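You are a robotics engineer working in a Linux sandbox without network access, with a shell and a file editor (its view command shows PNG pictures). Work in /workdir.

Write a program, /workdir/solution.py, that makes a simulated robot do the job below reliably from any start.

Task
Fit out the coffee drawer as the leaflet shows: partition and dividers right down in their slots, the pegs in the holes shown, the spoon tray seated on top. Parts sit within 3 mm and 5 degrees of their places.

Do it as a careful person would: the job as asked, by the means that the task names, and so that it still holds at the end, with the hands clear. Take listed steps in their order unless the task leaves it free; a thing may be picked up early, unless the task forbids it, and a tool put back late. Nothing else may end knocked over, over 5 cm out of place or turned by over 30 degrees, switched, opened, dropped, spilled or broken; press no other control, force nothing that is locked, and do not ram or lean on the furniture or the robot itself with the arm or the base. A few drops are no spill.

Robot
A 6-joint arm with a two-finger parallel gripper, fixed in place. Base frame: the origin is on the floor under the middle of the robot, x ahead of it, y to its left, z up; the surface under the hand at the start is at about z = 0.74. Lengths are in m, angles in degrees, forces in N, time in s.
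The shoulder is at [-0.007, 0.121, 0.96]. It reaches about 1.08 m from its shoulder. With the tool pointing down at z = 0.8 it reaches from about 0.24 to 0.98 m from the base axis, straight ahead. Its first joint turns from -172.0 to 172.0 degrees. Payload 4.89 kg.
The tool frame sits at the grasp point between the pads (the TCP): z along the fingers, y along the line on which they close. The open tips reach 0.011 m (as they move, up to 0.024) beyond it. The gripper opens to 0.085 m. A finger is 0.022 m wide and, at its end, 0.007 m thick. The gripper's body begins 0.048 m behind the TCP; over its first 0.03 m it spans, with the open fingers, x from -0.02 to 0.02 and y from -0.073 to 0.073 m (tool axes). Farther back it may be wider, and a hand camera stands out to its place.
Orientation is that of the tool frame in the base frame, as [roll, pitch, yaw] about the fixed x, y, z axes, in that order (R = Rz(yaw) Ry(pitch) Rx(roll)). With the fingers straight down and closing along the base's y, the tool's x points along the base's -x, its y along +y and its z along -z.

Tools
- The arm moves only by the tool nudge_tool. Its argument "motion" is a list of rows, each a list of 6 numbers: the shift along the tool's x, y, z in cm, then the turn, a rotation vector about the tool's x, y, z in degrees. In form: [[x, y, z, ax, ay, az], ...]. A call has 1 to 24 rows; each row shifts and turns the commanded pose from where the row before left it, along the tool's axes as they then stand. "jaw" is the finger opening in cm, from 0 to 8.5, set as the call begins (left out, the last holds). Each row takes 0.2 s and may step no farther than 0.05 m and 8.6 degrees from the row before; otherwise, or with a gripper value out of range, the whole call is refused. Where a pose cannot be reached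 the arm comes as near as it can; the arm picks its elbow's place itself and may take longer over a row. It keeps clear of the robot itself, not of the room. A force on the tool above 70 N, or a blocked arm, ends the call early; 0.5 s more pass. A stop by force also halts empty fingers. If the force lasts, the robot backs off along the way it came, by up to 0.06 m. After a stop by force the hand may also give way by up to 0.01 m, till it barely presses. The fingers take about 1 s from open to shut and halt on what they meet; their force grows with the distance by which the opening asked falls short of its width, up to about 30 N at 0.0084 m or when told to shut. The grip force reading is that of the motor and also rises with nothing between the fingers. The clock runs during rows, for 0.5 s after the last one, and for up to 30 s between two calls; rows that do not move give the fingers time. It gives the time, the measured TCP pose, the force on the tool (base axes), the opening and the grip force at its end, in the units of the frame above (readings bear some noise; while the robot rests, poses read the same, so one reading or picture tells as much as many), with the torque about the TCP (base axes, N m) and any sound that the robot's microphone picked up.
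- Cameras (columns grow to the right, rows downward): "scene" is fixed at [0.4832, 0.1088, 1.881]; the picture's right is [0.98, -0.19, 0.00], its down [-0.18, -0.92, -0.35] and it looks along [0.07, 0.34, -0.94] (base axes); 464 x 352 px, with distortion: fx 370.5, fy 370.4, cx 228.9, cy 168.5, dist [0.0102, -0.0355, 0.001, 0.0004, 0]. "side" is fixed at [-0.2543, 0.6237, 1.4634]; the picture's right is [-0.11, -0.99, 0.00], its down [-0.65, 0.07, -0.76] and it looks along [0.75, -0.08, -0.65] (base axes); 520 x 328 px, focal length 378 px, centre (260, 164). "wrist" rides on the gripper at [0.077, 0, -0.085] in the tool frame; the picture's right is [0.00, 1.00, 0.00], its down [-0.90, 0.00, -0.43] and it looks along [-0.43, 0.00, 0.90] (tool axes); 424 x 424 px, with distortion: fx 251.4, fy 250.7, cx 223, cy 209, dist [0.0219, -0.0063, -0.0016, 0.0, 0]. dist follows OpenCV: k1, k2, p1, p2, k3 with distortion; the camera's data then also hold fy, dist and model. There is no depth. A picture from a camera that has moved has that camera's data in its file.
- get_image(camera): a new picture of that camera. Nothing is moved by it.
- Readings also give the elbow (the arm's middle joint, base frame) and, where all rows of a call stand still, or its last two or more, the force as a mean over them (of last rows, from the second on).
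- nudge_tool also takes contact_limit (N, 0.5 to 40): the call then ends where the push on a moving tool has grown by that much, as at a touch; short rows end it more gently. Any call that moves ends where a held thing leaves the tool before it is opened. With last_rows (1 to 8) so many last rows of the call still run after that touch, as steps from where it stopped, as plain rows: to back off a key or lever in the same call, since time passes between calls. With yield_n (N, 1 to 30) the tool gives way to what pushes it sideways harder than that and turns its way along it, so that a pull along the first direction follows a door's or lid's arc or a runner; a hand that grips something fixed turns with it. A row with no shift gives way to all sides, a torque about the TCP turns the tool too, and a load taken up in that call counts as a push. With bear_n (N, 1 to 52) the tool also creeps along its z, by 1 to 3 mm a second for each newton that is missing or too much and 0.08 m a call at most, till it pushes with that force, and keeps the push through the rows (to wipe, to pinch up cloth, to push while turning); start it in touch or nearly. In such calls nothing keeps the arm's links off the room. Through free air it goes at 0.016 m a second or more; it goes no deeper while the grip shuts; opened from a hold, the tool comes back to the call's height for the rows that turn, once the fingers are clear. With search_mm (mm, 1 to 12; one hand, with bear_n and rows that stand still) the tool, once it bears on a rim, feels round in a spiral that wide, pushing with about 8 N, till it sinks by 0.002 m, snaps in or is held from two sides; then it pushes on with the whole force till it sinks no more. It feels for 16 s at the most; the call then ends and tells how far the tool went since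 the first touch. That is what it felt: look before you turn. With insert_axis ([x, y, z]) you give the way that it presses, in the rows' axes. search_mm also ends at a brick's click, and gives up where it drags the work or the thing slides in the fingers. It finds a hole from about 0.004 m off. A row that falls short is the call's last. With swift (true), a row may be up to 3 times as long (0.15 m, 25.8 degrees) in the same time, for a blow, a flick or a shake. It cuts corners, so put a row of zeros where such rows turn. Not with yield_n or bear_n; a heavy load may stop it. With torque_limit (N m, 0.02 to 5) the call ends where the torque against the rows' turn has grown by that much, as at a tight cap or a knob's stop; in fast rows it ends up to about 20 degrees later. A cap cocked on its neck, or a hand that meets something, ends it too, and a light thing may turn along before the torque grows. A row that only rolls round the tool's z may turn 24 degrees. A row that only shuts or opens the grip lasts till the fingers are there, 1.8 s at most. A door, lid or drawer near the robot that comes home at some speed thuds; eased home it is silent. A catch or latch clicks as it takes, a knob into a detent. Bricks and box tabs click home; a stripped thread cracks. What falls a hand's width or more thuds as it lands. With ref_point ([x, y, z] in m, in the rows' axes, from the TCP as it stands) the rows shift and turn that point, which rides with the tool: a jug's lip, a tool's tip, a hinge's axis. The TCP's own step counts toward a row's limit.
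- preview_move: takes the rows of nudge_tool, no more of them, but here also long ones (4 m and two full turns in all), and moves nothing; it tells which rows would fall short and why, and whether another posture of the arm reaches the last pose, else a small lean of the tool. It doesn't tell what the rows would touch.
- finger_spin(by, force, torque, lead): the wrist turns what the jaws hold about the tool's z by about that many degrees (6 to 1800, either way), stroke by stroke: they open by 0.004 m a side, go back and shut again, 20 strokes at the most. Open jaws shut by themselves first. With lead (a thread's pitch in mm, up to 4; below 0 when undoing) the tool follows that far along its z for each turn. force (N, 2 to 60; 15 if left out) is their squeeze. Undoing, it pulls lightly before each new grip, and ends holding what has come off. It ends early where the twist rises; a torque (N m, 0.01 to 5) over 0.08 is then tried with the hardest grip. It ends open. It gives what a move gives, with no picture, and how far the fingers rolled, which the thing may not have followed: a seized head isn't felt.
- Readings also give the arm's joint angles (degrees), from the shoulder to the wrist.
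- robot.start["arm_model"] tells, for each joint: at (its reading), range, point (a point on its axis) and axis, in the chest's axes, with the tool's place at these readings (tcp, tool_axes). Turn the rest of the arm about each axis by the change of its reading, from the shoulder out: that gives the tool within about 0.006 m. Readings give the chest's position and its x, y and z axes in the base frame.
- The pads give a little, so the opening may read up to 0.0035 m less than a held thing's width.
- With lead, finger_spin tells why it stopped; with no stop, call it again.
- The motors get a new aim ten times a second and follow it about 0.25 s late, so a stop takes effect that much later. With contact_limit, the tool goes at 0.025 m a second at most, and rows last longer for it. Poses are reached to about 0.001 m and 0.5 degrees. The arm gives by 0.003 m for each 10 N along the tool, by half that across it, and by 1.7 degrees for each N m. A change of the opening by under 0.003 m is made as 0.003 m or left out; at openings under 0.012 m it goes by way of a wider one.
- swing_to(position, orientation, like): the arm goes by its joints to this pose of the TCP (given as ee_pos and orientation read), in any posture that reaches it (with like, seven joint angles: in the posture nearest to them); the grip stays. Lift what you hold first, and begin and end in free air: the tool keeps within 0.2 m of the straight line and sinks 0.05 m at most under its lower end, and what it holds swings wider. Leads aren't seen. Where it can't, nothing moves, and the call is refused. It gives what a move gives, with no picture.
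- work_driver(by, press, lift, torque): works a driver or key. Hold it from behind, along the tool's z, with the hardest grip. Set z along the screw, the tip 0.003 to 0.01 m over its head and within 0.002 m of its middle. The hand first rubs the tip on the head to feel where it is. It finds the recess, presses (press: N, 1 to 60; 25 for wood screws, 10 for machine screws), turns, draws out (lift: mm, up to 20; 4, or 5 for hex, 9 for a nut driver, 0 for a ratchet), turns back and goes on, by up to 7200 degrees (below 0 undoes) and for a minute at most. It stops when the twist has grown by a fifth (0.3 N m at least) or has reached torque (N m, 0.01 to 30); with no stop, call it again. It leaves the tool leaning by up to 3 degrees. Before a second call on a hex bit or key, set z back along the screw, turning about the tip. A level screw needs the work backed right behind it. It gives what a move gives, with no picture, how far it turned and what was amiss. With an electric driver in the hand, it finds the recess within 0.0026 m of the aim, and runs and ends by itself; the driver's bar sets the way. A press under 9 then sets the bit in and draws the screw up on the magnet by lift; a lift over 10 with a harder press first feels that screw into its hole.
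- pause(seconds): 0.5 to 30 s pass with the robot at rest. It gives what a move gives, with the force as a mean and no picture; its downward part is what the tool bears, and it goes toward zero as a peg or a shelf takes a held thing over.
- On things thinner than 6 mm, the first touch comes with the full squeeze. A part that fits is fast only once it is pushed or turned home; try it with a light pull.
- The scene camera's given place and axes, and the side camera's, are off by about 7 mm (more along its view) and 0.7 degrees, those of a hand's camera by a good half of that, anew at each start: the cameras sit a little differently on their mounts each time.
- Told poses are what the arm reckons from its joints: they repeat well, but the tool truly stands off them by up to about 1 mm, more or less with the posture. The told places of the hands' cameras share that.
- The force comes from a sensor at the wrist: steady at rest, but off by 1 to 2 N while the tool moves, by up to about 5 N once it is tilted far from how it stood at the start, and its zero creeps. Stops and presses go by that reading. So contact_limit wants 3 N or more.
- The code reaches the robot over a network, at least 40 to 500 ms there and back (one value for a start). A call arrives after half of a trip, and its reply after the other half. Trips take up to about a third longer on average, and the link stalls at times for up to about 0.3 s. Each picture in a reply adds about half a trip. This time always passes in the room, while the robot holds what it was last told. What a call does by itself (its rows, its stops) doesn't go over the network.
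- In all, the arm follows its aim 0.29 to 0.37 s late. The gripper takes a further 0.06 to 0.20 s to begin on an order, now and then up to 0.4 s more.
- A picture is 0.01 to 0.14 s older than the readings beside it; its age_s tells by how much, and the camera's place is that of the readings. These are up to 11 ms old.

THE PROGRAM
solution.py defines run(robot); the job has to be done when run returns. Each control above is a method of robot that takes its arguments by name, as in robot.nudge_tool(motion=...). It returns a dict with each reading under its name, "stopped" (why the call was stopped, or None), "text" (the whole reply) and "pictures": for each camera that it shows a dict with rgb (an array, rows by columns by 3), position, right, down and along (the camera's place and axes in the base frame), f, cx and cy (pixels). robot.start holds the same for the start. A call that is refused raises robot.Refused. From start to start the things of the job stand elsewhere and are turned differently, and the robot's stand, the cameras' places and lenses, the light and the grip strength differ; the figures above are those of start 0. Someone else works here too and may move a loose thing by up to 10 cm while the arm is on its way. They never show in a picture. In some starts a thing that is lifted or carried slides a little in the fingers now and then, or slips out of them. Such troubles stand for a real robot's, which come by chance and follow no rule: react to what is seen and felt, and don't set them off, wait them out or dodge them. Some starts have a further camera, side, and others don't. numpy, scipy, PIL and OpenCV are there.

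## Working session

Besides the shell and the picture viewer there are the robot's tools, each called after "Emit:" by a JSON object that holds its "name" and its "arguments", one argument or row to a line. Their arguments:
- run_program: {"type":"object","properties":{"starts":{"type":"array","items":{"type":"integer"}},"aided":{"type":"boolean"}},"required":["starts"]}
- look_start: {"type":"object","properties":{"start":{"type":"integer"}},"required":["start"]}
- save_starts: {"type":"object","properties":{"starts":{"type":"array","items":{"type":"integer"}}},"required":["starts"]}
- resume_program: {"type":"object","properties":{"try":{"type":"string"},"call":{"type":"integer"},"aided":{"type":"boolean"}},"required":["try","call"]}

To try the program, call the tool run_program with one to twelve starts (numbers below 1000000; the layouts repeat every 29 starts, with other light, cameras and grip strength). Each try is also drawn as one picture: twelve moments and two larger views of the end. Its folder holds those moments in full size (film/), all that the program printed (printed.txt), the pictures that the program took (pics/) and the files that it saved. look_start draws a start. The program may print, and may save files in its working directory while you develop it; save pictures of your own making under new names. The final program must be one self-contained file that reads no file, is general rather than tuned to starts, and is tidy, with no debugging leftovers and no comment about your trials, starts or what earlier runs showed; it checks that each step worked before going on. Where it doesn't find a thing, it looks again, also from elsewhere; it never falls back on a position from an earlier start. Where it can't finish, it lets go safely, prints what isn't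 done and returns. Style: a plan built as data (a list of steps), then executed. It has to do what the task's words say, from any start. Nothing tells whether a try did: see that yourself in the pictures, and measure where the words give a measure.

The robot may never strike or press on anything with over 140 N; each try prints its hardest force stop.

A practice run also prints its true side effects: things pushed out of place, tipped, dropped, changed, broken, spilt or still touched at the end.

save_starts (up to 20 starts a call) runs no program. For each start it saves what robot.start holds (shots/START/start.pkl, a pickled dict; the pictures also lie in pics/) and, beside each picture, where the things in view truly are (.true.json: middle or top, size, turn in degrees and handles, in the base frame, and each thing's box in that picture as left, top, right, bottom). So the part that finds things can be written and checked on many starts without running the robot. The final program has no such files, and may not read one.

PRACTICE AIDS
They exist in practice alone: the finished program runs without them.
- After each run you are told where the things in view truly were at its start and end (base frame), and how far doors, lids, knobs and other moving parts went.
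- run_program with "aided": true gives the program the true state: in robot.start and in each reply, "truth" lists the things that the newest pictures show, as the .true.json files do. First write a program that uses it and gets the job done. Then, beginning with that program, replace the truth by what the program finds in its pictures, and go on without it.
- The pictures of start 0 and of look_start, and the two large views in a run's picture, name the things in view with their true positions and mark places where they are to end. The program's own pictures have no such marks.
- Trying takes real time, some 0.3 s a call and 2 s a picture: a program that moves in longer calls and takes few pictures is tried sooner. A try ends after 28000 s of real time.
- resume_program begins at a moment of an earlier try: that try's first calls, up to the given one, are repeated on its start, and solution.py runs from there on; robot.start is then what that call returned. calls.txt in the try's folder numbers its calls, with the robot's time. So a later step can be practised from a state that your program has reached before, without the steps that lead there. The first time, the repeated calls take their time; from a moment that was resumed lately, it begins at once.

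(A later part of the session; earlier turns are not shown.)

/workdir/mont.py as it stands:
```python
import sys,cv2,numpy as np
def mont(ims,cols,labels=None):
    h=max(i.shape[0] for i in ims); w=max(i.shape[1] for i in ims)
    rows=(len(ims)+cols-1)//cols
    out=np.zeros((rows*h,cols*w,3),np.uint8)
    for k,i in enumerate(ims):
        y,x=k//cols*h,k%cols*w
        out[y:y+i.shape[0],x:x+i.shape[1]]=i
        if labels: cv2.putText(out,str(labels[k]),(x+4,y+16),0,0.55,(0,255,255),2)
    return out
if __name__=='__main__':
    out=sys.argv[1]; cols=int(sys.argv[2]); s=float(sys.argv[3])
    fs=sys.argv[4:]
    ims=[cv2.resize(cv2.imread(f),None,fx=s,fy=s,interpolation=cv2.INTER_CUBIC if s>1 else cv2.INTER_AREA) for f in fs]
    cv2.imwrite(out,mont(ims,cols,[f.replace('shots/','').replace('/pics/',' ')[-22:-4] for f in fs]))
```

```bash
cd /workdir; cat src/65_hand.py src/70_job.py
```

```text
# ------------------------------------------------------------------ taking, holding and leaving


class Hand:
    """Takes parts, watches how they sit in the fingers, and lets them go."""

    def __init__(self, bench):
        self.bench, self.cell, self.arm = bench, bench.cell, bench.cell.arm
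        self.grip = self.origin = None
        self.last_seen = self.arm.pose[:3, 3]

    def take(self, transfer):
        cell, arm, part, grip = self.cell, self.arm, transfer.part, transfer.grip
        note("take", part.kind.name, pp(grip.tool), grip.opening, transfer.score)
        self.last_seen = part.pose[:3, 3].copy()
        arm.set_gap(grip.opening)
        tool = self.close_in(part, transfer.turn @ grip.tool)
        arrived = cell.feel(tool, 6, 0.005) or cell.feel(tool, 4, 0.005)
        if not arrived and apart(tool, arm.pose)[0] > (0.005 if part.astray else 0.002):
            self.give_up(tool, f"the hand met something on its way to the {part.kind.name}")
        arm.set_gap(grip.width - 0.012 if grip.width > 0.03 else 0)
        cell.parts.remove(part)
        if abs(arm.gap - grip.width) > 0.004:
            self.give_up(tool, f"the fingers missed the {part.kind.name}", grip.opening)
        self.grip, self.origin, cell.held = grip, part.pose @ transfer.turn, Part(part.kind, inv(grip.tool))
        self.slide_to(inv(arm.pose) @ self.origin)
        if part.astray and not cell.feel(shift(z=LIFT) @ arm.aim, 20):
            cell.feel(tool, 6)
            cell.held = None
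            self.give_up(tool, f"the {part.kind.name} is stuck", grip.opening)
        self.lift_clear()

    def give_up(self, tool, why, opening=None):
        """Leaves a grip that has not worked, so as not to try it again."""
        if opening:
            self.arm.set_gap(opening)
        self.cell.shunned.append(tool)
        self.cell.glide(approach(tool))
        raise Trouble(why)

    def lift_clear(self):
        """Raises the hand straight up until what it holds is out of any slot."""
        poses = np.array([shift(z=rise) @ self.tool_for(self.origin) for rise in np.arange(LIFT, 0.15, 0.01)])
        self.cell.glide(poses[(self.cell.clearance(poses) > LEAST_GAP).argmax()])

    def close_in(self, part, hold):
        """Comes near a part, looking at it first from clear above and then from close by."""
        cell = self.cell
        near, spheres = approach(part.pose @ hold), cell.spheres()
        if part.astray:
            cell.go(near)
            return part.pose @ hold
        rise = RIM_Z - (moved(near, spheres[:, :3])[:, 2] - spheres[:, 3]).min()
        for height in [rise, 0] if rise > 0.012 and cell.clearance(shift(z=rise) @ near)[0] > 0 else [0]:
            cell.go(shift(z=height) @ approach(part.pose @ hold))
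            pose = self.bench.still_there(cell.look(), part)
            if pose is None:
                self.bench.doubt(part)
                raise Trouble(f"the {part.kind.name} is not where it was")
            part.pose = pose
            if cell.clearance(pose @ hold, ignored=[part])[0] < 0:
                raise Trouble(f"the {part.kind.name} has moved out of reach")
        return part.pose @ hold

    def slide_to(self, pose):
        """Takes the held part to sit as near this pose in the tool's frame as the pads allow."""
        held = self.cell.held
        change = pose @ inv(held.pose)
        held.pose = shift(change[0, 3], 0, change[2, 3]) @ turn(y=turn_of(change)[1]) @ held.pose

    def check_hold(self):
        """Looks how the part sits in the fingers.  Of a plate the camera tells only how far along it is held."""
        cell, held, view = self.cell, self.cell.held, self.cell.look()
        avoid = {view: red_cover(view, cell.parts, 1)} if held.kind.colour == "red" else None
        down = view.tool[:3, :3].T @ -UP
        freedom, starts, least = (0.003, 0.002, 0, 0, 0, 1), [held.pose], 0.002
        if held.kind not in RACK_ORDER:
            freedom, least = (0.005, 0.002, 0.006, 0, 5, 1), 0.003
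            starts += [shift(*0.007 * down) @ turn(y=angle) @ held.pose for angle in (-8, 0, 8)]
        fits = [fit_pose([view], start, silhouette(held.kind), freedom, (10, 5, 2, 2), carried=True, avoid=avoid)
                for start in starts]
        fit = max(fits, key=lambda fit: fit.merit + 5 * (fit is fits[0]))
        slide = inv(held.pose) @ fit.pose
        note("inhand", pp(slide), fit.support, fit.count)
        if fit.support > 0.6 and (np.hypot(*slide[(0, 2), 3]) > least or abs(turn_of(slide)[1]) > 4):
            self.slide_to(fit.pose)
            note("SLID")

    def tool_for(self, pose):
        """The tool pose that brings the held part to this pose."""
        return pose @ inv(self.cell.held.pose)

    @property
    def part_pose(self):
        return self.arm.pose @ self.cell.held.pose

    def let_go(self):
        cell, arm = self.cell, self.arm
        part = Part(cell.held.kind, self.part_pose)
        arm.set_gap(self.grip.opening)
        cell.held, self.last_seen = None, part.pose[:3, 3].copy()
        cell.parts.append(part)
        cell.glide(approach(arm.aim))
        return part

    def set_down(self, place):
        """Lowers the held part until it bears, leaves it there and looks how it has come to rest."""
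        kind = self.cell.held.kind
        self.cell.go(shift(z=WAIT) @ self.tool_for(place))
        self.cell.touch(shift(z=-0.012) @ self.tool_for(place), 4 if kind is PEG else 6)
        part = self.let_go()
        if kind is BLOCK:
            part.pose = place
        else:
            self.bench.follow(part)

    def drag(self, part, tool, offset):
        """Presses the shut fingers on a part, draws it aside and looks where it has got to."""
        cell, arm = self.cell, self.arm
        note("DRAG", part.kind.name, pp(inv(self.bench.drawer) @ tool), offset)
        cell.shunned.append(tool)
        arm.set_gap(0)
        cell.go(shift(z=LIFT) @ tool)
        if cell.touch(shift(z=-0.01) @ tool, 4):
            arm.follow(between(arm.aim, shift(*offset) @ arm.aim, 0.003), bear_n=5)
            arm.aim = arm.pose
        cell.glide(shift(z=LIFT) @ arm.aim)
        part.pose, part.astray = shift(*offset / 2) @ part.pose, True
        self.last_seen = part.pose[:3, 3].copy()
        if part.kind in RACK_ORDER:
            self.bench.relocate_rack()
        self.bench.follow(part, offset / 2)

    def slide_rack(self, goal):
        """Grips the rack by a rail and slides it along the table; tells whether a grip was to be had."""
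        cell, arm, bench = self.cell, self.arm, self.bench
        hold = plan_slide(cell, bench.rack, goal, bench.racked())
        if hold is None:
            return False
        note("SLIDE", pp(inv(bench.drawer) @ goal), pp(hold))
        arm.set_gap(RAIL_OPENING)
        cell.go(approach(bench.rack @ hold))
        if not cell.touch(bench.rack @ hold, 5):
            arm.set_gap(RAIL_WIDTH - 0.012)
            cell.feel(goal @ hold, 12, 0.005)
            pose = arm.pose @ inv(hold)
            bench.set_rack(level_pose(*pose[:2, 3], 0, yaw_of(pose)))
            arm.set_gap(RAIL_OPENING)
        cell.glide(approach(arm.aim))
        bench.relocate_rack()
        return True

    def note_loss(self):
        """Forgets a part that has left the fingers; tells whether one has."""
        cell, arm = self.cell, self.arm
        arm.rest()
        lost = cell.held is not None and abs(arm.gap - self.grip.width) > 0.004
        if lost:
            note("LOST", cell.held.kind.name, pp(inv(self.bench.drawer) @ self.part_pose))
            self.last_seen, cell.held = self.part_pose[:3, 3], None
        return lost


# -------------------------------------------------------------------------------------- fitting

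GIVE, HOME = 0.0003, 0.003

# The heights above its seat from which a part is felt in, and those at which side loads are eased.
FUNNEL = (0.082, 0.071, 0.069, 0.067, 0.065, 0.062, 0.054, 0.030)
STAGES = {PARTITION: FUNNEL, LONG: FUNNEL, CROSS: (0.084, 0.058, 0.043, 0.028, 0.018), PEG: (0.020,), TRAY: (0.026,)}


class Fitter:
    """Feels the held part into its place."""

    def __init__(self, hand):
        self.hand, self.cell, self.arm = hand, hand.cell, hand.arm

    def insert(self, place):
        """Tells whether the part went to this place in the drawer; if not, it is left held above it."""
        hand, cell, kind = self.hand, self.cell, self.cell.held.kind
        for attempt in range(3):
            if attempt == 2:
                hand.bench.relocate_drawer()
            goal = hand.bench.drawer @ place
            if kind is PEG:
                self.sound(goal)
            else:
                if kind in RACK_ORDER:
                    self.level()
                cell.go(shift(z=STAGES[kind][0] + 0.022) @ hand.tool_for(goal))
                hand.check_hold()
            if self.feel_in(goal):
                return True
            cell.glide(shift(z=STAGES[kind][0] + 0.04 + (goal - hand.part_pose)[2, 3]) @ self.arm.aim)
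        return False

    def level(self):
        """Presses the held plate on a flat top of the drawer, so that it sits square and at a known depth."""
        hand, cell, kind = self.hand, self.cell, self.cell.held.kind
        top = level_pose(LANE_X, -0.127, PANEL_Z, 0) if kind is CROSS else level_pose(-0.2815, 0, RIM_Z, 90)
        rest = hand.bench.drawer @ top @ shift(z=kind.half[2])
        cell.go(shift(z=0.045) @ hand.tool_for(rest))
        if cell.feel(shift(z=-0.015) @ hand.tool_for(rest), 10):
            self.met_nothing()
        note("level", pp(inv(rest) @ hand.part_pose), self.arm.reading["wrist_force"])
        hand.slide_to(inv(self.arm.pose) @ rest @ shift(x=(inv(rest) @ hand.part_pose)[0, 3]))
        cell.glide(shift(z=LIFT) @ self.arm.aim)

    def sound(self, place):
        """Touches the board beside the hole with the held peg, to learn how far it stands out of the fingers."""
        hand, cell = self.hand, self.cell
        asides = lattice((-0.5, 0.5), (-0.5, 0.5), 0) @ hand.bench.drawer[:3, :3].T * HOLE_PITCH
        rests = np.array([shift(*aside + PIN_LENGTH * UP) @ place for aside in asides])
        rest = rests[cell.clearance(hand.tool_for(rests), self.arm.gap).argmax()]
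        cell.go(shift(z=0.030) @ hand.tool_for(rest))
        if not cell.touch(shift(z=-0.012) @ hand.tool_for(rest), 4):
            self.met_nothing()
        note("sound", (hand.part_pose - rest)[2, 3] * 1000)
        hand.slide_to(inv(self.arm.pose) @ shift(z=(rest - hand.part_pose)[2, 3]) @ hand.part_pose)
        cell.glide(shift(z=0.025) @ self.arm.aim)

    def met_nothing(self):
        self.hand.bench.relocate_drawer()
        raise Trouble("the drawer was not where it was expected")

    def feel_in(self, place):
        arm, kind = self.arm, self.cell.held.kind
        (hover, *stages), seat = STAGES[kind], self.hand.tool_for(place)
        self.cell.glide(shift(z=hover + 0.016) @ seat)
        arm.retrim()
        if not self.cell.feel(shift(z=hover) @ seat, 6):
            return False
        zero = arm.load
        if kind is CROSS:
            seat = self.butt_against_partition(place)
        for stage in stages:
            seat, arrived = self.ease_to(seat, stage, zero)
            if not arrived:
                self.hand.slide_to(inv(seat) @ place)
                return False
        self.cell.feel(shift(z=-0.008) @ seat, 12 if stages else 5)
        height = (arm.pose - seat)[2, 3]
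        note("lowered", [0, 0], height * 1000)
        if stages or not HOME <= height < PIN_LENGTH + HOME:
            return height < HOME
        arm.rest(2, bear_n=10, search_mm=7, insert_axis=[float(value) for value in -arm.aim[2, :3]])
        note("SEARCH", pp(inv(seat) @ arm.pose), arm.reading["stopped"])
        if "left the tool" in str(arm.reading["stopped"]):
            raise Trouble(arm.reading["stopped"])
        return (arm.pose - seat)[2, 3] < HOME or (kind is TRAY and "it sank" in str(arm.reading["stopped"]))

    def butt_against_partition(self, place):
        """Dips the divider's end below the partition's top, touches the partition, and levels it there."""
        corner = shift(CROSS.half[0], 0, -CROSS.half[2])

        def dipped(gap, height, pitch=5):
            return self.hand.tool_for(place @ corner @ shift(-gap, 0, height) @ turn(y=pitch) @ inv(corner))

        self.cell.glide(dipped(0.005, 0.080))
        self.cell.feel(dipped(0.005, 0.064), 4)
        self.cell.feel(dipped(-0.005, 0.064), 3, 0.001)
        gap = -(inv(place @ corner) @ self.hand.part_pose @ corner)[0, 3] + 0.0001
        note("butt", gap * 1000)
        self.cell.feel(dipped(gap + 0.0003, 0.066, 0), 6)
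        return self.hand.tool_for(place @ shift(x=-gap))

    def ease_to(self, seat, height, zero):
        """Lowers a plate to this height, giving way to side loads: the eased seat, and whether it got there."""
        for _ in range(4):
            arrived = self.cell.feel(shift(z=height) @ seat, 6)
            load = self.arm.load - zero
            note("  stage", height, arrived, round((self.arm.pose - seat)[2, 3] * 1000, 1), (seat[:3, :3].T @ load[:3]).round(1), (seat[:3, :3].T @ load[3:]).round(2))
            side = load[:3] * (1, 1, 0)
            if norm(side) < 1.4 and abs(load[5]) < 0.1:
                break
            give = GIVE * side * (1 + 1 / max(norm(side), 1))
            seat = shift(*seat[:3, 3] + give) @ turn(z=3 * load[5]) @ shift(*-seat[:3, 3]) @ seat
        return seat, arrived and load[2] < 4


# ------------------------------------------------------------------------------------- the job

ATTEMPTS = 24


class Job:
    """Carries out the plan's steps, checking each."""

    def __init__(self, robot):
        self.cell = Cell(robot)
        self.arm, self.bench = self.cell.arm, Bench(self.cell)
        self.hand = Hand(self.bench)
        self.fitter = Fitter(self.hand)

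    def carry_out(self, step):
        for count in range(ATTEMPTS):
            if count % 8 == 0:
                self.cell.shunned.clear()
            try:
                if self.attempt(step):
                    return self.put_rack_back()
            except Trouble as trouble:
                note("TROUBLE", step.label, trouble)
                print(f"{step.label}: {trouble}")
                self.hand.note_loss()
        raise GiveUp(f"the {step.label} would not go in")

    def attempt(self, step):
        bench, hand, kind = self.bench, self.hand, step.kind
        if self.cell.held:
            note("PUT BACK")
            hand.set_down(hand.origin)
        if bench.missing(kind) and not any(part.astray for part in bench.loose(kind)):
            if bench.over_drawer(hand.last_seen) and self.inspect(step):
                return True
            bench.find_again(kind, hand.last_seen)
        parts = bench.loose(kind)
        parts = [part for part in parts if part.astray] or parts[:1 if kind in RACK_ORDER else None]
        places = bench.drawer @ step.place @ kind.turns[:1 if kind in RACK_ORDER else None]
        transfer = self.best_transfer(parts, places, fitting_grips)
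        if transfer is None:
            self.restage(parts, places)
            return False
        if kind in RACK_ORDER and not transfer.part.astray:
            bench.photograph_way()
        hand.take(transfer)
        if not self.fitter.insert(inv(bench.drawer) @ transfer.place):
            return False
        self.cell.parts.remove(hand.let_go())
        return self.inspect(step)

    def best_transfer(self, parts, places, grips):
        """Of parts of one kind, the easiest to bring to one of the places; those standing go first."""
        transfers = []
        for part in sorted(parts, key=lambda part: -round(part.pose[2, 2])):
            if not transfers or part.pose[2, 2] > 0.5:
                transfers += filter(None, [plan_transfer(self.cell, part, places, grips)])
        return max(transfers, key=lambda transfer: transfer.score, default=None)

    # --- making a part easier to take

    def restage(self, parts, places):
        """Moves a part that no grip brings home to where one does, or a stage nearer to that."""
        note("restage")
        stages = self.stages(parts[0], places)
        for rests in stages:
            transfer = self.best_transfer(parts, rests, all_grips)
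            if transfer:
                note("STAGE", pp(inv(self.bench.drawer) @ transfer.place))
                self.hand.take(transfer)
                return self.hand.set_down(transfer.place)
        if any(self.move_block_aside(part, stages[0]) or self.move_rack_aside(part) for part in parts):
            return
        for part in parts:
            drag = plan_drag(self.cell, part, self.bench.drawer)
            if drag:
                return self.hand.drag(part, *drag)
        self.cell.parts = [part for part in self.cell.parts if part not in parts]
        raise Trouble(f"no grip reaches the {parts[0].kind.name}")

    def stages(self, part, places):
        """Sets of free poses in front of the drawer.  From each, a grip leads to the one before or to the places."""
        bench, cell, kind = self.bench, self.cell, part.kind
        view, = bench.sweep([(0, -0.26, 90, 0, 0.42)])
        spheres, boxes = part_spheres(kind), cell.boxes(part)

        def free(pose):
            points = moved(pose, spheres[:, :3])
            below = np.c_[points[:, :2], np.full(len(points), TABLE_Z)]
            littered = (view.read(view.marks["tinted"], view.project(below)) > 0) & view.sees(below, cell.boxes())
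            return littered.mean() < 0.1 and all((box.distance(points) > spheres[:, 3]).all() for box in boxes)

        def on_table(*stances):
            poses = [spot @ turn(z=yaw) @ stance for spot in spots for yaw in range(0, 360, 30) for stance in stances]
            return [pose for pose in poses if all(free(shift(*aside) @ pose) for aside in ring(0.02, 0, 4))]

        spots = [bench.drawer @ shift(x, y) for x, y in product(np.arange(-0.3, 0.25, 0.1), (-0.23, -0.28))]
        spots = [spot for spot in spots if norm((spot[:3, 3] - cell.kinematics.base)[:2]) > 0.43]
        spots = sorted(spots, key=lambda spot: norm(spot[:3, 3] - part.pose[:3, 3]))[:2 if kind is PEG else None]
        ready, *others = stances_on_table(kind)
        onward = [(plan_transfer(cell, part, places, start=pose), pose) for pose in on_table(ready)]
        best = max((transfer.score for transfer, _ in onward if transfer), default=0)
        ready = [pose @ kind.turns for transfer, pose in onward if transfer and transfer.score > best - 1.5]
        leaning = list(filter(free, (bench.drawer @ pose for pose in stances_on_panel(kind))))
        lying = [shift(z=0.008) @ pose for pose in on_table(*others)]
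        return [np.reshape(poses, (-1, 4, 4)) for poses in (ready, leaning, lying)]

    def move_block_aside(self, part, places):
        """Shifts the block a little if that frees a part."""
        for block in self.bench.loose(BLOCK):
            start = block.pose
            away = np.sign(moved(inv(start), part.pose[:3, 3])[1])
            for along, across in product((0, 0.02, -0.02), (0.015, 0.025)):
                block.pose = goal = start @ shift(along, -away * across)
                points = moved(goal, part_spheres(BLOCK)[:, :3])
                fits = all((box.distance(points) > 0.005).all() for box in self.cell.boxes(block, part))
                frees = fits and plan_transfer(self.cell, part, places, all_grips)
                block.pose = start
                transfer = frees and plan_transfer(self.cell, block, goal @ BLOCK.turns)
                if transfer:
                    note("make room", along, across)
                    self.hand.take(transfer._replace(place=goal @ transfer.turn))
                    self.hand.set_down(goal @ transfer.turn)
                    return True
        return False

    def move_rack_aside(self, part):
        """Slides the rack away from a part that has fallen close beside it."""
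        bench = self.bench
        points = moved(part.pose, part_spheres(part.kind)[:, :3])
        rim = lattice(np.linspace(-0.11, 0.11, 7), np.linspace(-0.105, 0.105, 7), 0.77)
        boxes = self.cell.boxes("rack", "rails", part, *bench.racked())

        def room(rack):
            return RACK_BASE.at(rack).distance(points).min()

        if not part.astray or bench.rack_moved() or room(bench.rack) > 0.03:
            return False
        goals = [shift(*offset) @ bench.rack for length in (0.06, 0.09) for offset in ring(length, 0, 12)]
        for goal in sorted(goals, key=room, reverse=True):
            clear = all(box.distance(moved(goal, rim)).min() > 0.01 for box in boxes)
            if room(goal) > 0.04 and clear and well_on_table(bench.drawer, goal[:3, 3]) and self.hand.slide_rack(goal):
                bench.follow(part)
                return True
        return False

    def put_rack_back(self):
        for _ in range(3):
            with suppress(Trouble):
                if self.bench.rack_home is not None and self.bench.rack_moved():
                    self.hand.slide_rack(self.bench.rack_home)

    # --- checking

    def inspect(self, step):
        """Looks from three sides whether the step's part sits in its place."""
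        bench = self.bench
        x, y, z = moved(step.place, step.kind.half[2] * UP)
        views = bench.sweep([(x, y, heading, 22, 0.24) for heading in (175, 90, 5)], z)
        bench.track_drawer(views)
        part = Part(step.kind, bench.drawer @ step.place)
        fit = refine(views, part, bench.others(part), bench.screens(), (0.002, 0.002, 0.004, 1, 1, 1), (4, 2, 2))
        error = inv(part.pose) @ fit.pose
        note("verify", step.label, pp(error), fit.support, fit.count)
        if fit.support < 0.5 or norm(error[:2, 3]) > 0.005 or error[2, 3] > 0.003:
            note("NOT SEATED")
            return False
        self.cell.parts.append(part)
        bench.fitted[step.label] = part
        return True

    def withdraw(self):
        """Leaves what the hand holds where it was taken, or else on what is below, and goes clear."""
        cell, hand = self.cell, self.hand
        hand.note_loss()
        if cell.held:
            with suppress(Trouble):
                hand.set_down(hand.origin)
        if cell.held:
            with suppress(Trouble):
                cell.touch(shift(z=-0.3) @ self.arm.aim, 6)
                hand.let_go()
        if not cell.held:
            self.put_rack_back()
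        with suppress(Trouble):
            cell.go(cell.hub(cell.bearing(self.arm.pose[:3, 3])))


def run(robot):
    job = Job(robot)
    try:
        job.bench.survey()
        for step in PLAN:
            job.carry_out(step)
    except (Trouble, GiveUp) as trouble:
        print("Stopped:", trouble)
        note("Stopped:", trouble)
    finally:
        job.withdraw()
    left = [step.label for step in PLAN if step.label not in job.bench.fitted]
    print("Not done: " + ", ".join(left) if left else "The drawer is fitted out.")
```

```bash
cd /workdir; cat src/60_survey.py; cat e8.py; cat ed.py; cat ev.sh
```

```text
# ------------------------------------------------------------------------ keeping track of things

# Viewpoints in the drawer's frame: x, y, heading, tilt, distance.
HOLE_VIEWS = ((0, 0, 180, 0, 0.21), (0, 0, 135, 25, 0.22), (0, 0, 90, 0, 0.30), (0, 0, 90, 22, 0.23),
              (0, 0, 45, 25, 0.22), (0, 0, 0, 0, 0.21), (0, 0, 0, -15, 0.28))
RACK_VIEWS = ((-0.47, -0.03, 90, 0, 0.40), (-0.47, 0.0, 150, 10, 0.38))
LOOSE_VIEWS = ((0.25, -0.12, 90, 0, 0.37), (0.27, -0.08, 20, 15, 0.36), (0.27, 0.10, 20, 15, 0.36),
               (0.29, 0.10, 90, 5, 0.37), (0.22, 0.18, 100, 25, 0.35))
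WAY_VIEWS = ((-0.25, -0.06, 165, 15, 0.40), (-0.20, -0.06, 90, -8, 0.42), (-0.30, -0.08, 90, 25, 0.42))
SEARCH_SPOTS = ((0.3, -0.15), (0.3, 0.15), (0, 0), (0, -0.27), (-0.25, 0), (-0.3, -0.27), (-0.5, 0))
RACK_AREA, LOOSE_AREA = ((-0.62, -0.36), (-0.25, 0.22)), ((0.11, 0.50), (-0.34, 0.36))
WAY_AREA, SEARCH_AREA = ((-0.66, 0.08), (-0.38, 0.25)), ((-0.17, 0.17), (-0.17, 0.17))
LEAST_MERIT, SURE_MERIT = 0.3, 0.45


class Bench:
    """Finds the drawer, the things round it and the parts, and finds parts again that have moved."""

    def __init__(self, cell):
        self.cell, self.fitted = cell, {}
        self.drawer = self.rack = self.rack_home = None
        self.earlier_views, self.earlier_plates, self.doubted = [], [], []
        self.wary = True

    def loose(self, *kinds):
        return [part for part in self.cell.parts if part.kind in kinds and part not in self.fitted.values()]

    def racked(self):
        return [plate for plate in self.loose(*RACK_ORDER) if not plate.astray]

    def others(self, part):
        return [other for other in self.cell.parts if other is not part]

    def screens(self, *ignored):
        """What may stand between the camera and a part."""
        parts = [part for part in self.cell.parts if part.kind.colour != "red" and part not in ignored]
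        boxes = placed(WALL_BOXES, self.drawer) + self.cell.fixtures["leaflet"]
        return boxes + [box for part in parts for box in part.boxes]

    def sweep(self, spots, z=TABLE_Z):
        views = [self.cell.look_at(moved(self.drawer, (x, y, z)), yaw_of(self.drawer) + heading, tilt, distance)
                 for x, y, heading, tilt, distance in spots]
        return self.usable(views)

    def usable(self, views):
        """The views that could be taken, without what the hand holds."""
        views, held = [view for view in views if view], self.cell.held
        if not views:
            raise Trouble("there is no room to look")
        for view in views if held else ():
            view.free[view.cover(moved(view.tool @ held.pose, held.outline), 4)] = 0
        return views

    def survey(self):
        """Until the leaflet is found, all the room behind the drawer counts as taken."""
        cell = self.cell
        self.drawer = self.sight_drawer()
        cell.fixtures["leaflet"] = [Box.spanning((-0.40, 0.17), (0.13, 0.5), (TABLE_Z, 1.1)).at(self.drawer)]
        self.measure_drawer()
        self.locate_leaflet()
        self.locate_rack(self.sweep(RACK_VIEWS))
        self.rack_home = self.rack
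        self.locate_loose(self.sweep(LOOSE_VIEWS))
        del cell.fixtures["unseen"]

    def sight_drawer(self):
        """A first idea of the drawer's frame, from the fixed camera or else from the hand's."""
        cell, base = self.cell, self.cell.kinematics.base
        scene = View(cell.robot.start["pictures"]["scene"])
        drawer = find_drawer(scene, base, 20)
        aim = cell.bearing(scene.on_plane(scene.centre[None], TABLE_Z)[0])
        for offset in (-40, 40):
            if drawer is None:
                cell.go(cell.hub(aim + offset))
                drawer = find_drawer(View(cell.robot.get_image(camera="scene")["pictures"]["scene"]), base, 16)
        for offset in (0, 15, -15, 30, -30, 45):
            if drawer is None:
                cell.go(shift(z=0.08) @ cell.hub(aim + offset) @ shift(x=-0.12) @ turn(y=-10))
                drawer = find_drawer(cell.look(), base, 16)
        if drawer is None:
            raise GiveUp("the drawer is not to be seen")
        return drawer

    def measure_drawer(self):
        """Finds the drawer's frame exactly, and with it how the hand camera sits."""
        for _ in range(3):
            views = self.sweep(HOLE_VIEWS, BOARD_Z)
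            frames = [find_drawer(view, self.cell.kinematics.base, 22) for view in views]
            frames = [frame for frame in frames if frame is not None]
            if not frames:
                continue
            self.drawer = min(frames, key=lambda frame: sum(apart(frame, other)[0] for other in frames))
            mount, drawer, misfit = calibrate(views, self.drawer)
            note("cal", len(frames), pp(mount), pp(drawer), misfit)
            if len(frames) > 1 and len(views) > 4 and misfit < 0.6:
                self.cell.correction = mount
                return self.set_drawer(level_pose(*drawer[:2, 3], 0, yaw_of(drawer)))
        raise GiveUp("the drawer's holes are not to be seen")

    def locate_leaflet(self):
        for heading in (90, 70, 110):
            leaflet = find_leaflet(self.sweep([(-0.1, 0.25, heading, 48, 0.45)], 0.95), self.drawer)
            if leaflet is not None:
                self.cell.fixtures["leaflet"] = placed(LEAFLET_BOXES, leaflet)
                return

    def locate_rack(self, views):
        """Finds the rack and the plates that are left in it."""
        cell = self.cell
        cell.tint = views[0].tint
        slots = [slot for slot in range(len(RACK_ORDER)) if PLAN[slot].label not in self.fitted]
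        yaws = np.arange(0, 360, 2)
        if self.rack is not None:
            yaws = yaw_of(inv(self.drawer) @ self.rack) + np.arange(-60, 61, 2)
        rack, score = search(views, rack_patches(slots), self.drawer, *RACK_AREA, yaws)
        note("rack", pp(inv(self.drawer) @ rack), score)
        if score < 0.4:
            raise Trouble("the rack is not to be seen")
        cell.parts = [part for part in cell.parts if part not in self.racked()]
        self.set_rack(rack)
        plates = [find_racked(views, rack, slot) for slot in slots]
        cell.parts += [plate for plate in plates if plate and self.is_new(plate.kind, plate.pose)]

    def relocate_rack(self):
        self.locate_rack(self.look_round(self.rack[:3, 3]))

    def set_rack(self, rack):
        for plate in self.racked():
            plate.pose = rack @ inv(self.rack) @ plate.pose
        self.rack = rack
        self.cell.fixtures.update(rack=[RACK_BASE.at(rack)], rails=placed(RACK_RAILS, rack))

    def rack_moved(self):
        return np.dot(apart(self.rack, self.rack_home), (1, 0.0015)) > 0.025

    def track_drawer(self, views):
        """Follows the drawer if it has moved."""
        boxes = self.screens() + [box for part in self.fitted.values() for box in part.boxes]
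        fit = fit_pose(views, self.drawer, HOLE_OUTLINES, (0.003, 0.003, 0, 0, 0, 1), (4, 2, 2), boxes)
        note("track", pp(inv(self.drawer) @ fit.pose), fit.support, fit.count)
        if fit.support < 0.6 or np.dot(apart(self.drawer, fit.pose), (1, 0.002)) > 0.0018:
            self.relocate_drawer()

    def relocate_drawer(self):
        views = self.sweep(HOLE_VIEWS[::2], BOARD_Z)
        starts = [self.drawer] + [find_drawer(view, self.cell.kinematics.base, 16) for view in views]
        fit = max((fit_pose(views, start, HOLE_OUTLINES, (0.003, 0.003, 0, 0, 0, 1), (6, 3, 2, 2),
                            placed(WALL_BOXES, start)) for start in starts if start is not None),
                  key=lambda fit: fit.merit)
        note("RELOCATE", pp(inv(self.drawer) @ fit.pose), fit.support, fit.count)
        if fit.support > 0.5 and fit.count > 150:
            self.set_drawer(fit.pose)

    def set_drawer(self, drawer):
        for part in self.fitted.values():
            part.pose = drawer @ inv(self.drawer) @ part.pose
        self.drawer, self.cell.fixtures["drawer"] = drawer, placed(DRAWER_BOXES, drawer)

    def still_there(self, view, part):
        """Where a view shows a part that was known before; None if it has gone."""
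        fit = refine([view], part, self.others(part), self.screens(part))
        note("seen", part.kind.name, pp(inv(part.pose) @ fit.pose), fit.support, fit.count)
        return fit.pose if fit.support > 0.55 and fit.count >= 40 else None

    def doubt(self, part):
        """Forgets a part that was not seen from above; the second time at one place, looks from all round."""
        again = any(norm(part.pose[:3, 3] - point) < 0.01 for point in self.doubted)
        self.doubted.append(part.pose[:3, 3].copy())
        if again:
            self.follow(part)
        else:
            self.cell.parts.remove(part)

    def missing(self, kind):
        return max(sum(step.kind is kind for step in PLAN) - sum(part.kind is kind for part in self.cell.parts), 0)

    def is_new(self, kind, pose):
        return all(apart(part.pose, pose)[0] > 0.015 for part in self.cell.parts if part.kind is kind)

    def locate_loose(self, views):
        """Finds the block, the tray and the pegs as they are laid out."""
        parts, where = self.cell.parts, (views, self.drawer, LOOSE_AREA)
        parts += filter(None, [find_block(*where, self.screens())])
        parts += filter(None, [find_tray(*where, parts, self.screens())])
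        parts += find_pegs(*where, parts, self.screens(), self.missing(PEG))
        note("\n".join(f"loose {part.kind.name} {pp(inv(self.drawer) @ part.pose)}" for part in self.loose(BLOCK, TRAY, PEG)))

    # --- finding parts again

    def photograph_way(self):
        """Takes pictures of where a plate will be carried, from which to tell where it lies if it falls."""
        x, y, _ = moved(inv(self.drawer), self.rack[:3, 3])
        self.cell.arm.set_gap(OPEN)
        over_rack = (x + 0.04, 0.7 * y, 90, -8, 0.42), (x + 0.02, 0.7 * y, 20, 15, 0.40)
        self.earlier_views = self.sweep(WAY_VIEWS + over_rack)
        self.earlier_plates = self.loose(*RACK_ORDER)

    def look_round(self, point):
        bearing = self.cell.bearing(point)
        self.cell.arm.set_gap(OPEN)
        views = [self.cell.look_at(np.r_[point[:2], max(point[2], BOARD_Z)], bearing + heading, tilt, 0.33)
                 for heading, tilt in ((-80, 14), (0, -12), (0, 25), (80, 14))]
        return self.usable(views)

    def hunt_in(self, views, kind):
        """A hunt by colour, in which the leaflet and the room round the table do not count."""
        boxes, leaflet = self.cell.boxes("rails"), self.cell.fixtures["leaflet"][0]
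        table = (PLATE_GROUND if kind in RACK_ORDER else LOOSE_GROUND).at(self.drawer)
        for view in views:
            ahead = view.eye + view.rays(view.pixels)
            view.free[np.isfinite(leaflet.entry(view.eye, ahead)) | np.isinf(table.entry(view.eye, ahead))] = 0
        return Hunt(kind, [Clues(view, boxes).by_colour(kind, self.cell.parts) for view in views], boxes)

    def follow(self, part, leeway=0 * UP):
        """Looks from all round at a part whose pose is only roughly known; forgets it if it is not there."""
        parts, kind = self.cell.parts, part.kind
        views = self.look_round(part.pose[:3, 3])
        parts.remove(part)
        starts = np.array([shift(*way) @ part.pose for way in np.linspace(-leeway, leeway, 20)])
        pose, merit = self.hunt_in(views, kind).run(starts)
        if kind not in RACK_ORDER:
            fit = refine(views, Part(kind, pose), parts, self.screens(), (0.003, 0.003, 0.003, 5, 5, 5), (4, 3, 2, 2))
            pose, merit = fit.pose, merit * (fit.support > 0.4)
        merit *= self.is_new(kind, pose)
        note("FOUND" if merit > LEAST_MERIT else "NOT FOUND", kind.name, pp(inv(self.drawer) @ pose), merit, pp(pose))
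        if merit > LEAST_MERIT:
            parts.append(settled(kind, pose))
            parts[-1].astray |= self.over_drawer(pose[:3, 3])
        return merit > LEAST_MERIT

    def confirm(self, kind, pose, merit, sure):
        """Tells whether a close look bears out a pose from a wide hunt.  Unsure ones wait for a second search."""
        note("HUNT", kind.name, pp(inv(self.drawer) @ pose), merit, sure)
        if merit < 0.6 * LEAST_MERIT or (self.wary and not sure):
            return False
        self.cell.parts.append(Part(kind, pose))
        return self.follow(self.cell.parts[-1])

    def over_drawer(self, point):
        return FLOOR_BOX.at(self.drawer).distance(np.r_[point[:2], FLOOR_Z]) < 0.005

    def find_again(self, kind, near):
        """Looks for a missing part of a kind round a point first, then all over the table."""
        missing = self.missing(kind)
        spots = [near, *moved(self.drawer, np.insert(SEARCH_SPOTS, 2, TABLE_Z, 1))]
        searches = [partial(self.search_round, spot, [kind] if kind in RACK_ORDER else [TRAY, PEG]) for spot in spots]
        if kind in RACK_ORDER:
            off_way = moved(inv(self.drawer), near)[0] > 0 and not self.over_drawer(near)
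            searches.insert(int(off_way), self.find_plates)
        for look in searches:
            look()
            if self.missing(kind) < missing:
                self.wary = True
                return
        self.wary = False
        raise Trouble(f"a {kind.name} is not to be found")

    def find_plates(self):
        """Looks for the missing plates in the rack, then wherever the pictures have changed."""
        self.relocate_rack()
        kinds = [kind for kind in dict.fromkeys(RACK_ORDER) if self.missing(kind)]
        if not kinds:
            return
        gone = [plate for plate in self.earlier_plates
                if all(apart(plate.pose, other.pose)[0] > 0.004 for other in self.loose(plate.kind))]
        pairs = [(self.cell.look_from([earlier.tool]), earlier) for earlier in self.earlier_views]
        for kind in kinds if pairs else ():
            boxes = self.cell.boxes("rails")
            hunt = Hunt(kind, [Clues(view, boxes).by_change(earlier, gone) for view, earlier in pairs if view], boxes)
            pose, merit = hunt.run(hunt.seeds(self.drawer, WAY_AREA))
            self.confirm(kind, pose, merit, merit > SURE_MERIT)

    def search_round(self, spot, kinds):
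        """Looks by their colour for missing parts of these kinds round a spot."""
        views, where = self.look_round(np.r_[spot[:2], BOARD_Z]), (shift(*spot[:2]), SEARCH_AREA)
        self.check_loose(views)
        if PEG in kinds and not self.loose(BLOCK):
            self.cell.parts += filter(None, [find_block(views, *where, self.screens())])
        for kind in kinds:
            while self.missing(kind):
                hunt = self.hunt_in(views, kind)
                pose, merit = hunt.run(hunt.seeds(*where))
                if not self.confirm(kind, pose, merit, kind not in RACK_ORDER or hunt.area_merit(pose) > 0.35):
                    break

    def check_loose(self, views):
        """Forgets the things on the table that these views show to have gone."""
        for part in self.loose(BLOCK, TRAY, PEG):
            fit = refine(views, part, self.others(part), self.screens(part))
            if fit.count > 60 and fit.support > 0.5:
                part.pose = fit.pose
            elif sum(view.sees(part.pose[None, :3, 3], self.screens(part))[0] for view in views) > 1:
                self.cell.parts.remove(part)
from e4 import *
job=mock(ALL[0]); cell,bench=job.cell,job.bench
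K=cell.kinematics=Kinematics(start_of('runs/035_start4'))
D=level_pose(.5805,.361,0,-40.56); Lf=D@level_pose(-.1031,.1842,0,3.35)
print('leaflet model centre',moved(Lf@SHEET,(0,.1485,0)).round(4),yaw_of(Lf))
cell.fixtures=dict(drawer=placed(DRAWER_BOXES,D),leaflet=placed(LEAFLET_BOXES,Lf)); cell.parts=[]
def T(p,o):
    t=shift(*p); t[:3,:3]=Rotation.from_euler('xyz',o,degrees=True).as_matrix(); return t
a=T([0.8442,0.4337,0.8038],[179.9,0,-55.6])
cell.arm.aim=shift(z=.03)@a; cell.arm.reading=dict(cell.arm.reading,finger_gap=0.022)
g=T([0.5837,0.3157,0.858],[-180.0,0.3,169.4])
way=cell.route(g,0.025) or cell.route(g,0.003)
chain=[a,cell.arm.aim,*way]
for w in chain: print(pp(inv(D)@w))
for p in np.concatenate([between(x,y,0.03,12) for x,y in zip(chain,chain[1:])])[:14]:
    sp,arm,r=K.solve(p[None]); s=cell.spheres(0.044)
    c=np.vstack([moved(p,s[:,:3]),arm[0]]); rr=np.r_[s[:,3],r]
    for b in cell.fixtures['leaflet']:
        d=b.distance(c)-rr; k=d.argmin(); print(round(d[k]*1000),k-len(s),moved(inv(Lf),c[k]).round(3),end=' | ')
    print()
def sub(f,a,b,cnt=1):
    f='/workdir/src/'+f; s=open(f).read(); assert a in s,(f,a); open(f,'w').write(s.replace(a,b,cnt))
def cut(f,a,b,new):
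    f='/workdir/src/'+f; s=open(f).read(); i=s.index(a); j=s.index(b,i) if b else len(s); open(f,'w').write(s[:i]+new+s[j:])
python3 lg.py runs/$1 - | grep -v -E '^(  stage|inhand|seen|level|lowered|track|butt|racked|cal|loose|leaflet|restage|sound)|STOP stopped in row [0-9]*: the force on the tool changed' | sed -E 's/(FOUND.*[0-9]) \[[^]]*\] \[[^]]*\]$/\1/' | cut -c1-150 | tail -${2:-30}
```

```bash
cd /workdir; cp -r src src_v8; grep -n -E '^(52[6-9]|53[0-9]|54[0-3])\b' runs/036_start2/calls.txt | cut -c1-330; ls runs/036_start2 runs/036_start2/film; cat e4.py | head -40; cat off.py
```

```text
526:526 1303.0 s nudge_tool
527:527 1303.1 s get_image
528:528 1306.1 s nudge_tool
529:529 1311.3 s nudge_tool
530:530 1314.8 s nudge_tool
531:531 1316.1 s nudge_tool
532:532 1321.6 s nudge_tool
533:533 1321.7 s get_image
534:534 1324.2 s nudge_tool
535:535 1329.4 s nudge_tool
536:536 1332.9 s nudge_tool
537:537 1334.2 s nudge_tool
538:538 1340.0 s nudge_tool
539:539 1340.1 s get_image
540:540 1342.5 s nudge_tool
541:541 1347.7 s nudge_tool
542:542 1350.4 s nudge_tool
543:543 1351.7 s nudge_tool
runs/036_start2:
calls.txt
film
film.png
log.txt
pics
printed.txt
solution.py
start.pkl
v002.pkl
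v005.pkl
v007.pkl
v009.pkl
v011.pkl
v013.pkl
v015.pkl
v017.pkl
v019.pkl
v021.pkl
v023.pkl
v026.pkl
v028.pkl
v030.pkl
v032.pkl
v034.pkl
v037.pkl
v039.pkl
v041.pkl
v043.pkl
v045.pkl
v048.pkl
v058.pkl
v060.pkl
v062.pkl
v064.pkl
v066.pkl
v068.pkl
v070.pkl
v072.pkl
v074.pkl
v077.pkl
v079.pkl
v081.pkl
v083.pkl
v085.pkl
v100.pkl
v102.pkl
v104.pkl
v107.pkl
v119.pkl
v136.pkl
v138.pkl
v140.pkl
v144.pkl
v146.pkl
v148.pkl
v150.pkl
v152.pkl
v155.pkl
v165.pkl
v167.pkl
v169.pkl
v171.pkl
v173.pkl
v175.pkl
v177.pkl
v179.pkl
v181.pkl
v184.pkl
v186.pkl
v188.pkl
v190.pkl
v192.pkl
v202.pkl
v204.pkl
v206.pkl
v208.pkl
v212.pkl
v214.pkl
v216.pkl
v218.pkl
v220.pkl
v230.pkl
v232.pkl
v234.pkl
v236.pkl
v240.pkl
v242.pkl
v244.pkl
v246.pkl
v248.pkl
v258.pkl
v260.pkl
v262.pkl
v264.pkl
v268.pkl
v270.pkl
v272.pkl
v274.pkl
v276.pkl
v288.pkl
v290.pkl
v292.pkl
v294.pkl
v298.pkl
v300.pkl
v302.pkl
v304.pkl
v306.pkl
v316.pkl
v318.pkl
v320.pkl
v322.pkl
v326.pkl
v328.pkl
v330.pkl
v332.pkl
v334.pkl
v345.pkl
v347.pkl
v349.pkl
v351.pkl
v355.pkl
v357.pkl
v359.pkl
v361.pkl
v363.pkl
v373.pkl
v375.pkl
v377.pkl
v379.pkl
v383.pkl
v385.pkl
v387.pkl
v389.pkl
v391.pkl
v401.pkl
v403.pkl
v405.pkl
v407.pkl
v411.pkl
v413.pkl
v415.pkl
v417.pkl
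v419.pkl
v429.pkl
v431.pkl
v433.pkl
v435.pkl
v439.pkl
v441.pkl
v443.pkl
v445.pkl
v447.pkl
v455.pkl
v457.pkl
v459.pkl
v461.pkl
v465.pkl
v467.pkl
v469.pkl
v471.pkl
v473.pkl
v482.pkl
v484.pkl
v486.pkl
v488.pkl
v492.pkl
v494.pkl
v496.pkl
v498.pkl
v500.pkl
v509.pkl
v511.pkl
v513.pkl
v515.pkl
v519.pkl
v521.pkl
v523.pkl
v525.pkl
v527.pkl
v533.pkl
v539.pkl
v545.pkl
v561.pkl
v563.pkl
v565.pkl
v567.pkl
v569.pkl
v585.pkl
v587.pkl
v589.pkl
v592.pkl
v604.pkl
v614.pkl
v622.pkl
v624.pkl
v626.pkl
v628.pkl
v633.pkl
v650.pkl
v652.pkl
v654.pkl
v664.pkl
v666.pkl
v668.pkl
v670.pkl
v673.pkl
v675.pkl
v677.pkl
v679.pkl
v681.pkl
v684.pkl
v692.pkl
v707.pkl
v709.pkl
v711.pkl
v715.pkl
v717.pkl
v719.pkl
v721.pkl
v723.pkl
v726.pkl
v734.pkl
v750.pkl
v752.pkl
v754.pkl
v758.pkl
v760.pkl
v762.pkl
v764.pkl
v766.pkl
v769.pkl
v779.pkl
v781.pkl
v783.pkl
v785.pkl
v787.pkl
v789.pkl
v791.pkl
v793.pkl
v795.pkl
v798.pkl
v800.pkl
v802.pkl
v804.pkl
v806.pkl
v816.pkl
v818.pkl
v820.pkl
v822.pkl
v826.pkl
v828.pkl
v830.pkl
v832.pkl
v834.pkl
v843.pkl
v845.pkl
v847.pkl
v849.pkl
v853.pkl
v855.pkl
v857.pkl
v859.pkl
v861.pkl
v870.pkl
v872.pkl
v874.pkl
v876.pkl
v880.pkl
v882.pkl
v884.pkl
v886.pkl
v888.pkl
v904.pkl
v906.pkl
v908.pkl
v910.pkl
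v912.pkl
v928.pkl
v930.pkl
v932.pkl
v935.pkl
v947.pkl
v964.pkl
v966.pkl
v968.pkl
v978.pkl
v980.pkl
v982.pkl
v984.pkl

runs/036_start2/film:
00_0s.png
01_46s.png
02_125s.png
03_214s.png
04_331s.png
05_520s.png
06_807s.png
07_1002s.png
08_1240s.png
09_1537s.png
10_1996s.png
11_2370s.png
from e2 import *
import core
core.note=lambda *a:None
def mock(d):
    job=Job(type('R',(),{'start':start_of(d['run'])})); cell,bench=job.cell,job.bench
    cell.parts=[Part(KINDS[n],p) for n,p in d['parts'] if p[0,3]<4]
    cell.fixtures={n:[Box(*b) for b in bs] for n,bs in d['fixtures'].items()}
    cell.fixtures.update(rack=[RACK_BASE.at(d['rack'])],rails=placed(RACK_RAILS,d['rack']))
    bench.drawer,bench.rack=d['drawer'],d['rack']
    v=views(d,'close')[0]; v.free*=0; bench.sweep=lambda *a:[v]
    return job
def tiltof(t): return f"tilt {np.degrees(np.arccos(-t[2,2])):.0f}{'^' if t[2,0]>0.05 else 'v'}"
def chain(job,part,step,verbose=True):
    cell,bench=job.cell,job.bench; kind=part.kind; cell.parts.append(part); out=[]; t0=time.time()
    places = bench.drawer @ step.place @ kind.turns[:1 if kind in RACK_ORDER else None]
    for k in range(4):
        tr=plan_transfer(cell,part,places); name='home'
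        if not tr:
            for name,rests in zip(('ready','lean','other'),job.stages(part,places)):
                tr=plan_transfer(cell,part,rests,all_grips)
                if tr: break
        if not tr:
            dg=plan_drag(cell,part,bench.drawer); out.append('NONE' if not dg else f'DRAG{(inv(bench.drawer)[:3,:3]@dg[1]*1000).round()}')
            if not dg: break
            part.pose=shift(*dg[1])@part.pose; continue
        out.append(f"{name}[w{tr.grip.width*1000:.0f}+{(tr.grip.opening-tr.grip.width)*1000:.0f} c{tr.grip.cost:.1f} s{tr.score:.1f} {tiltof(part.pose@tr.turn@tr.grip.tool)}>{tiltof(tr.place@tr.grip.tool)}]")
        if name=='home': break
        part.pose=tr.place
    cell.parts.remove(part)
    if verbose: print('  ',' '.join(out),f'{time.time()-t0:.1f}s',flush=True)
    return out
def found(i):
    d=ALL[i]; k=KINDS[d['kind']]; parts,boxes=world(d)
    if i in (2,3,4,5,13,14): parts.append(Part(PARTITION,d['drawer']@PLAN[0].place)); boxes+=parts[-1].boxes
    V=views(d,'close')
    if d['refs']:
        cl=[Clues(a,boxes).by_change(b,[Part(k,d['origin'])]) for a,b in zip(views(d,'after'),views(d,'refs'))]
        h=Hunt(k,cl,boxes); return h.run(h.seeds(d["drawer"],((-0.66,0.05),(-0.35,0.25))))[0]
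    h=Hunt(k,[Clues(a,boxes).by_colour(k,parts) for a in V],boxes)
    pose,m=h.run(h.seeds(shift(*d['last'][:2]),((-0.14,0.14),(-0.14,0.14))))
from core import *
import pickle,glob,time,os
from mont import mont
def pp(T): return f"{(T[:3,3]*1000).round(1).tolist()} {turn_of(T).round(2).tolist()}"
def start_of(run): return pickle.load(open(f'{run}/start.pkl','rb'))
def load(run,n,tint=None,corr=np.eye(4)):
    p=pickle.load(open(f'{run}/v{n:03d}.pkl','rb')); p['rgb']=cv2.imdecode(p['rgb'],1)
    v=View(p,tint,corr); v.truth=p['truth']; v.n=n; v.raw=p['rgb']; v.gap=p['gap']
    if p['rgb'].shape[0]==424:
        s=start_of(run); f=View(s['pictures']['wrist']); a=Arm(type('R',(),{'start':s}))
        v.tool=v.told@inv(f.told)@a.pose
        for box in hand_boxes(p['gap']): v.free[v.cover(box.at(v.tool).corners,2)]=0
    return v
def nums(run): return [int(f[-7:-4]) for f in sorted(glob.glob(f'{run}/v???.pkl'))]
def wrist_nums(run): return [int(l.split()[0][1:]) for l in open(f'{run}/log.txt') if l.strip().endswith('image wrist')]
def canvas(v,s=2): return cv2.resize(v.raw[...,::-1],None,fx=s,fy=s,interpolation=cv2.INTER_CUBIC)
def dots(im,px,col=(0,255,0),s=2,r=1):
    for p in np.reshape(px,(-1,2)): cv2.circle(im,tuple(np.round(((p+.5)*s-.5)*16).astype(int).tolist()),r*16,col,-1,cv2.LINE_AA,4)
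def wire(im,v,box,col=(0,255,0),s=2):
    c=box.corners
    for i in range(8):
        for b in (1,2,4):
            if not i&b:
                p=np.linspace(c[i],c[i|b],30); ok=moved(inv(v.pose),p)[:,2]>0.03
                if ok.sum()>1: cv2.polylines(im,[np.round(((v.project(p[ok])+.5)*s-.5)*16).astype(np.int32)],False,col,1,cv2.LINE_AA,4)
def fl(s): return [float(x) for x in __import__("re").findall(r"-?\d+\.?\d*",s)]
def cal_of(run):
    c=fl([l for l in open(run+"/log.txt") if l.startswith("cal")][0]); return shift(*np.array(c[1:4])/1000)@turn(*c[4:7]),level_pose(c[7]/1000,c[8]/1000,0,c[12])
import core as _c; _c.note=print; _c.pp=pp
def hull(im,v,pts,col=(0,255,0),s=2):
    h=cv2.convexHull(np.round(((v.project(pts)+.5)*s-.5)*16).astype(np.int32)); cv2.polylines(im,[h],True,col,1,cv2.LINE_AA,4)
```

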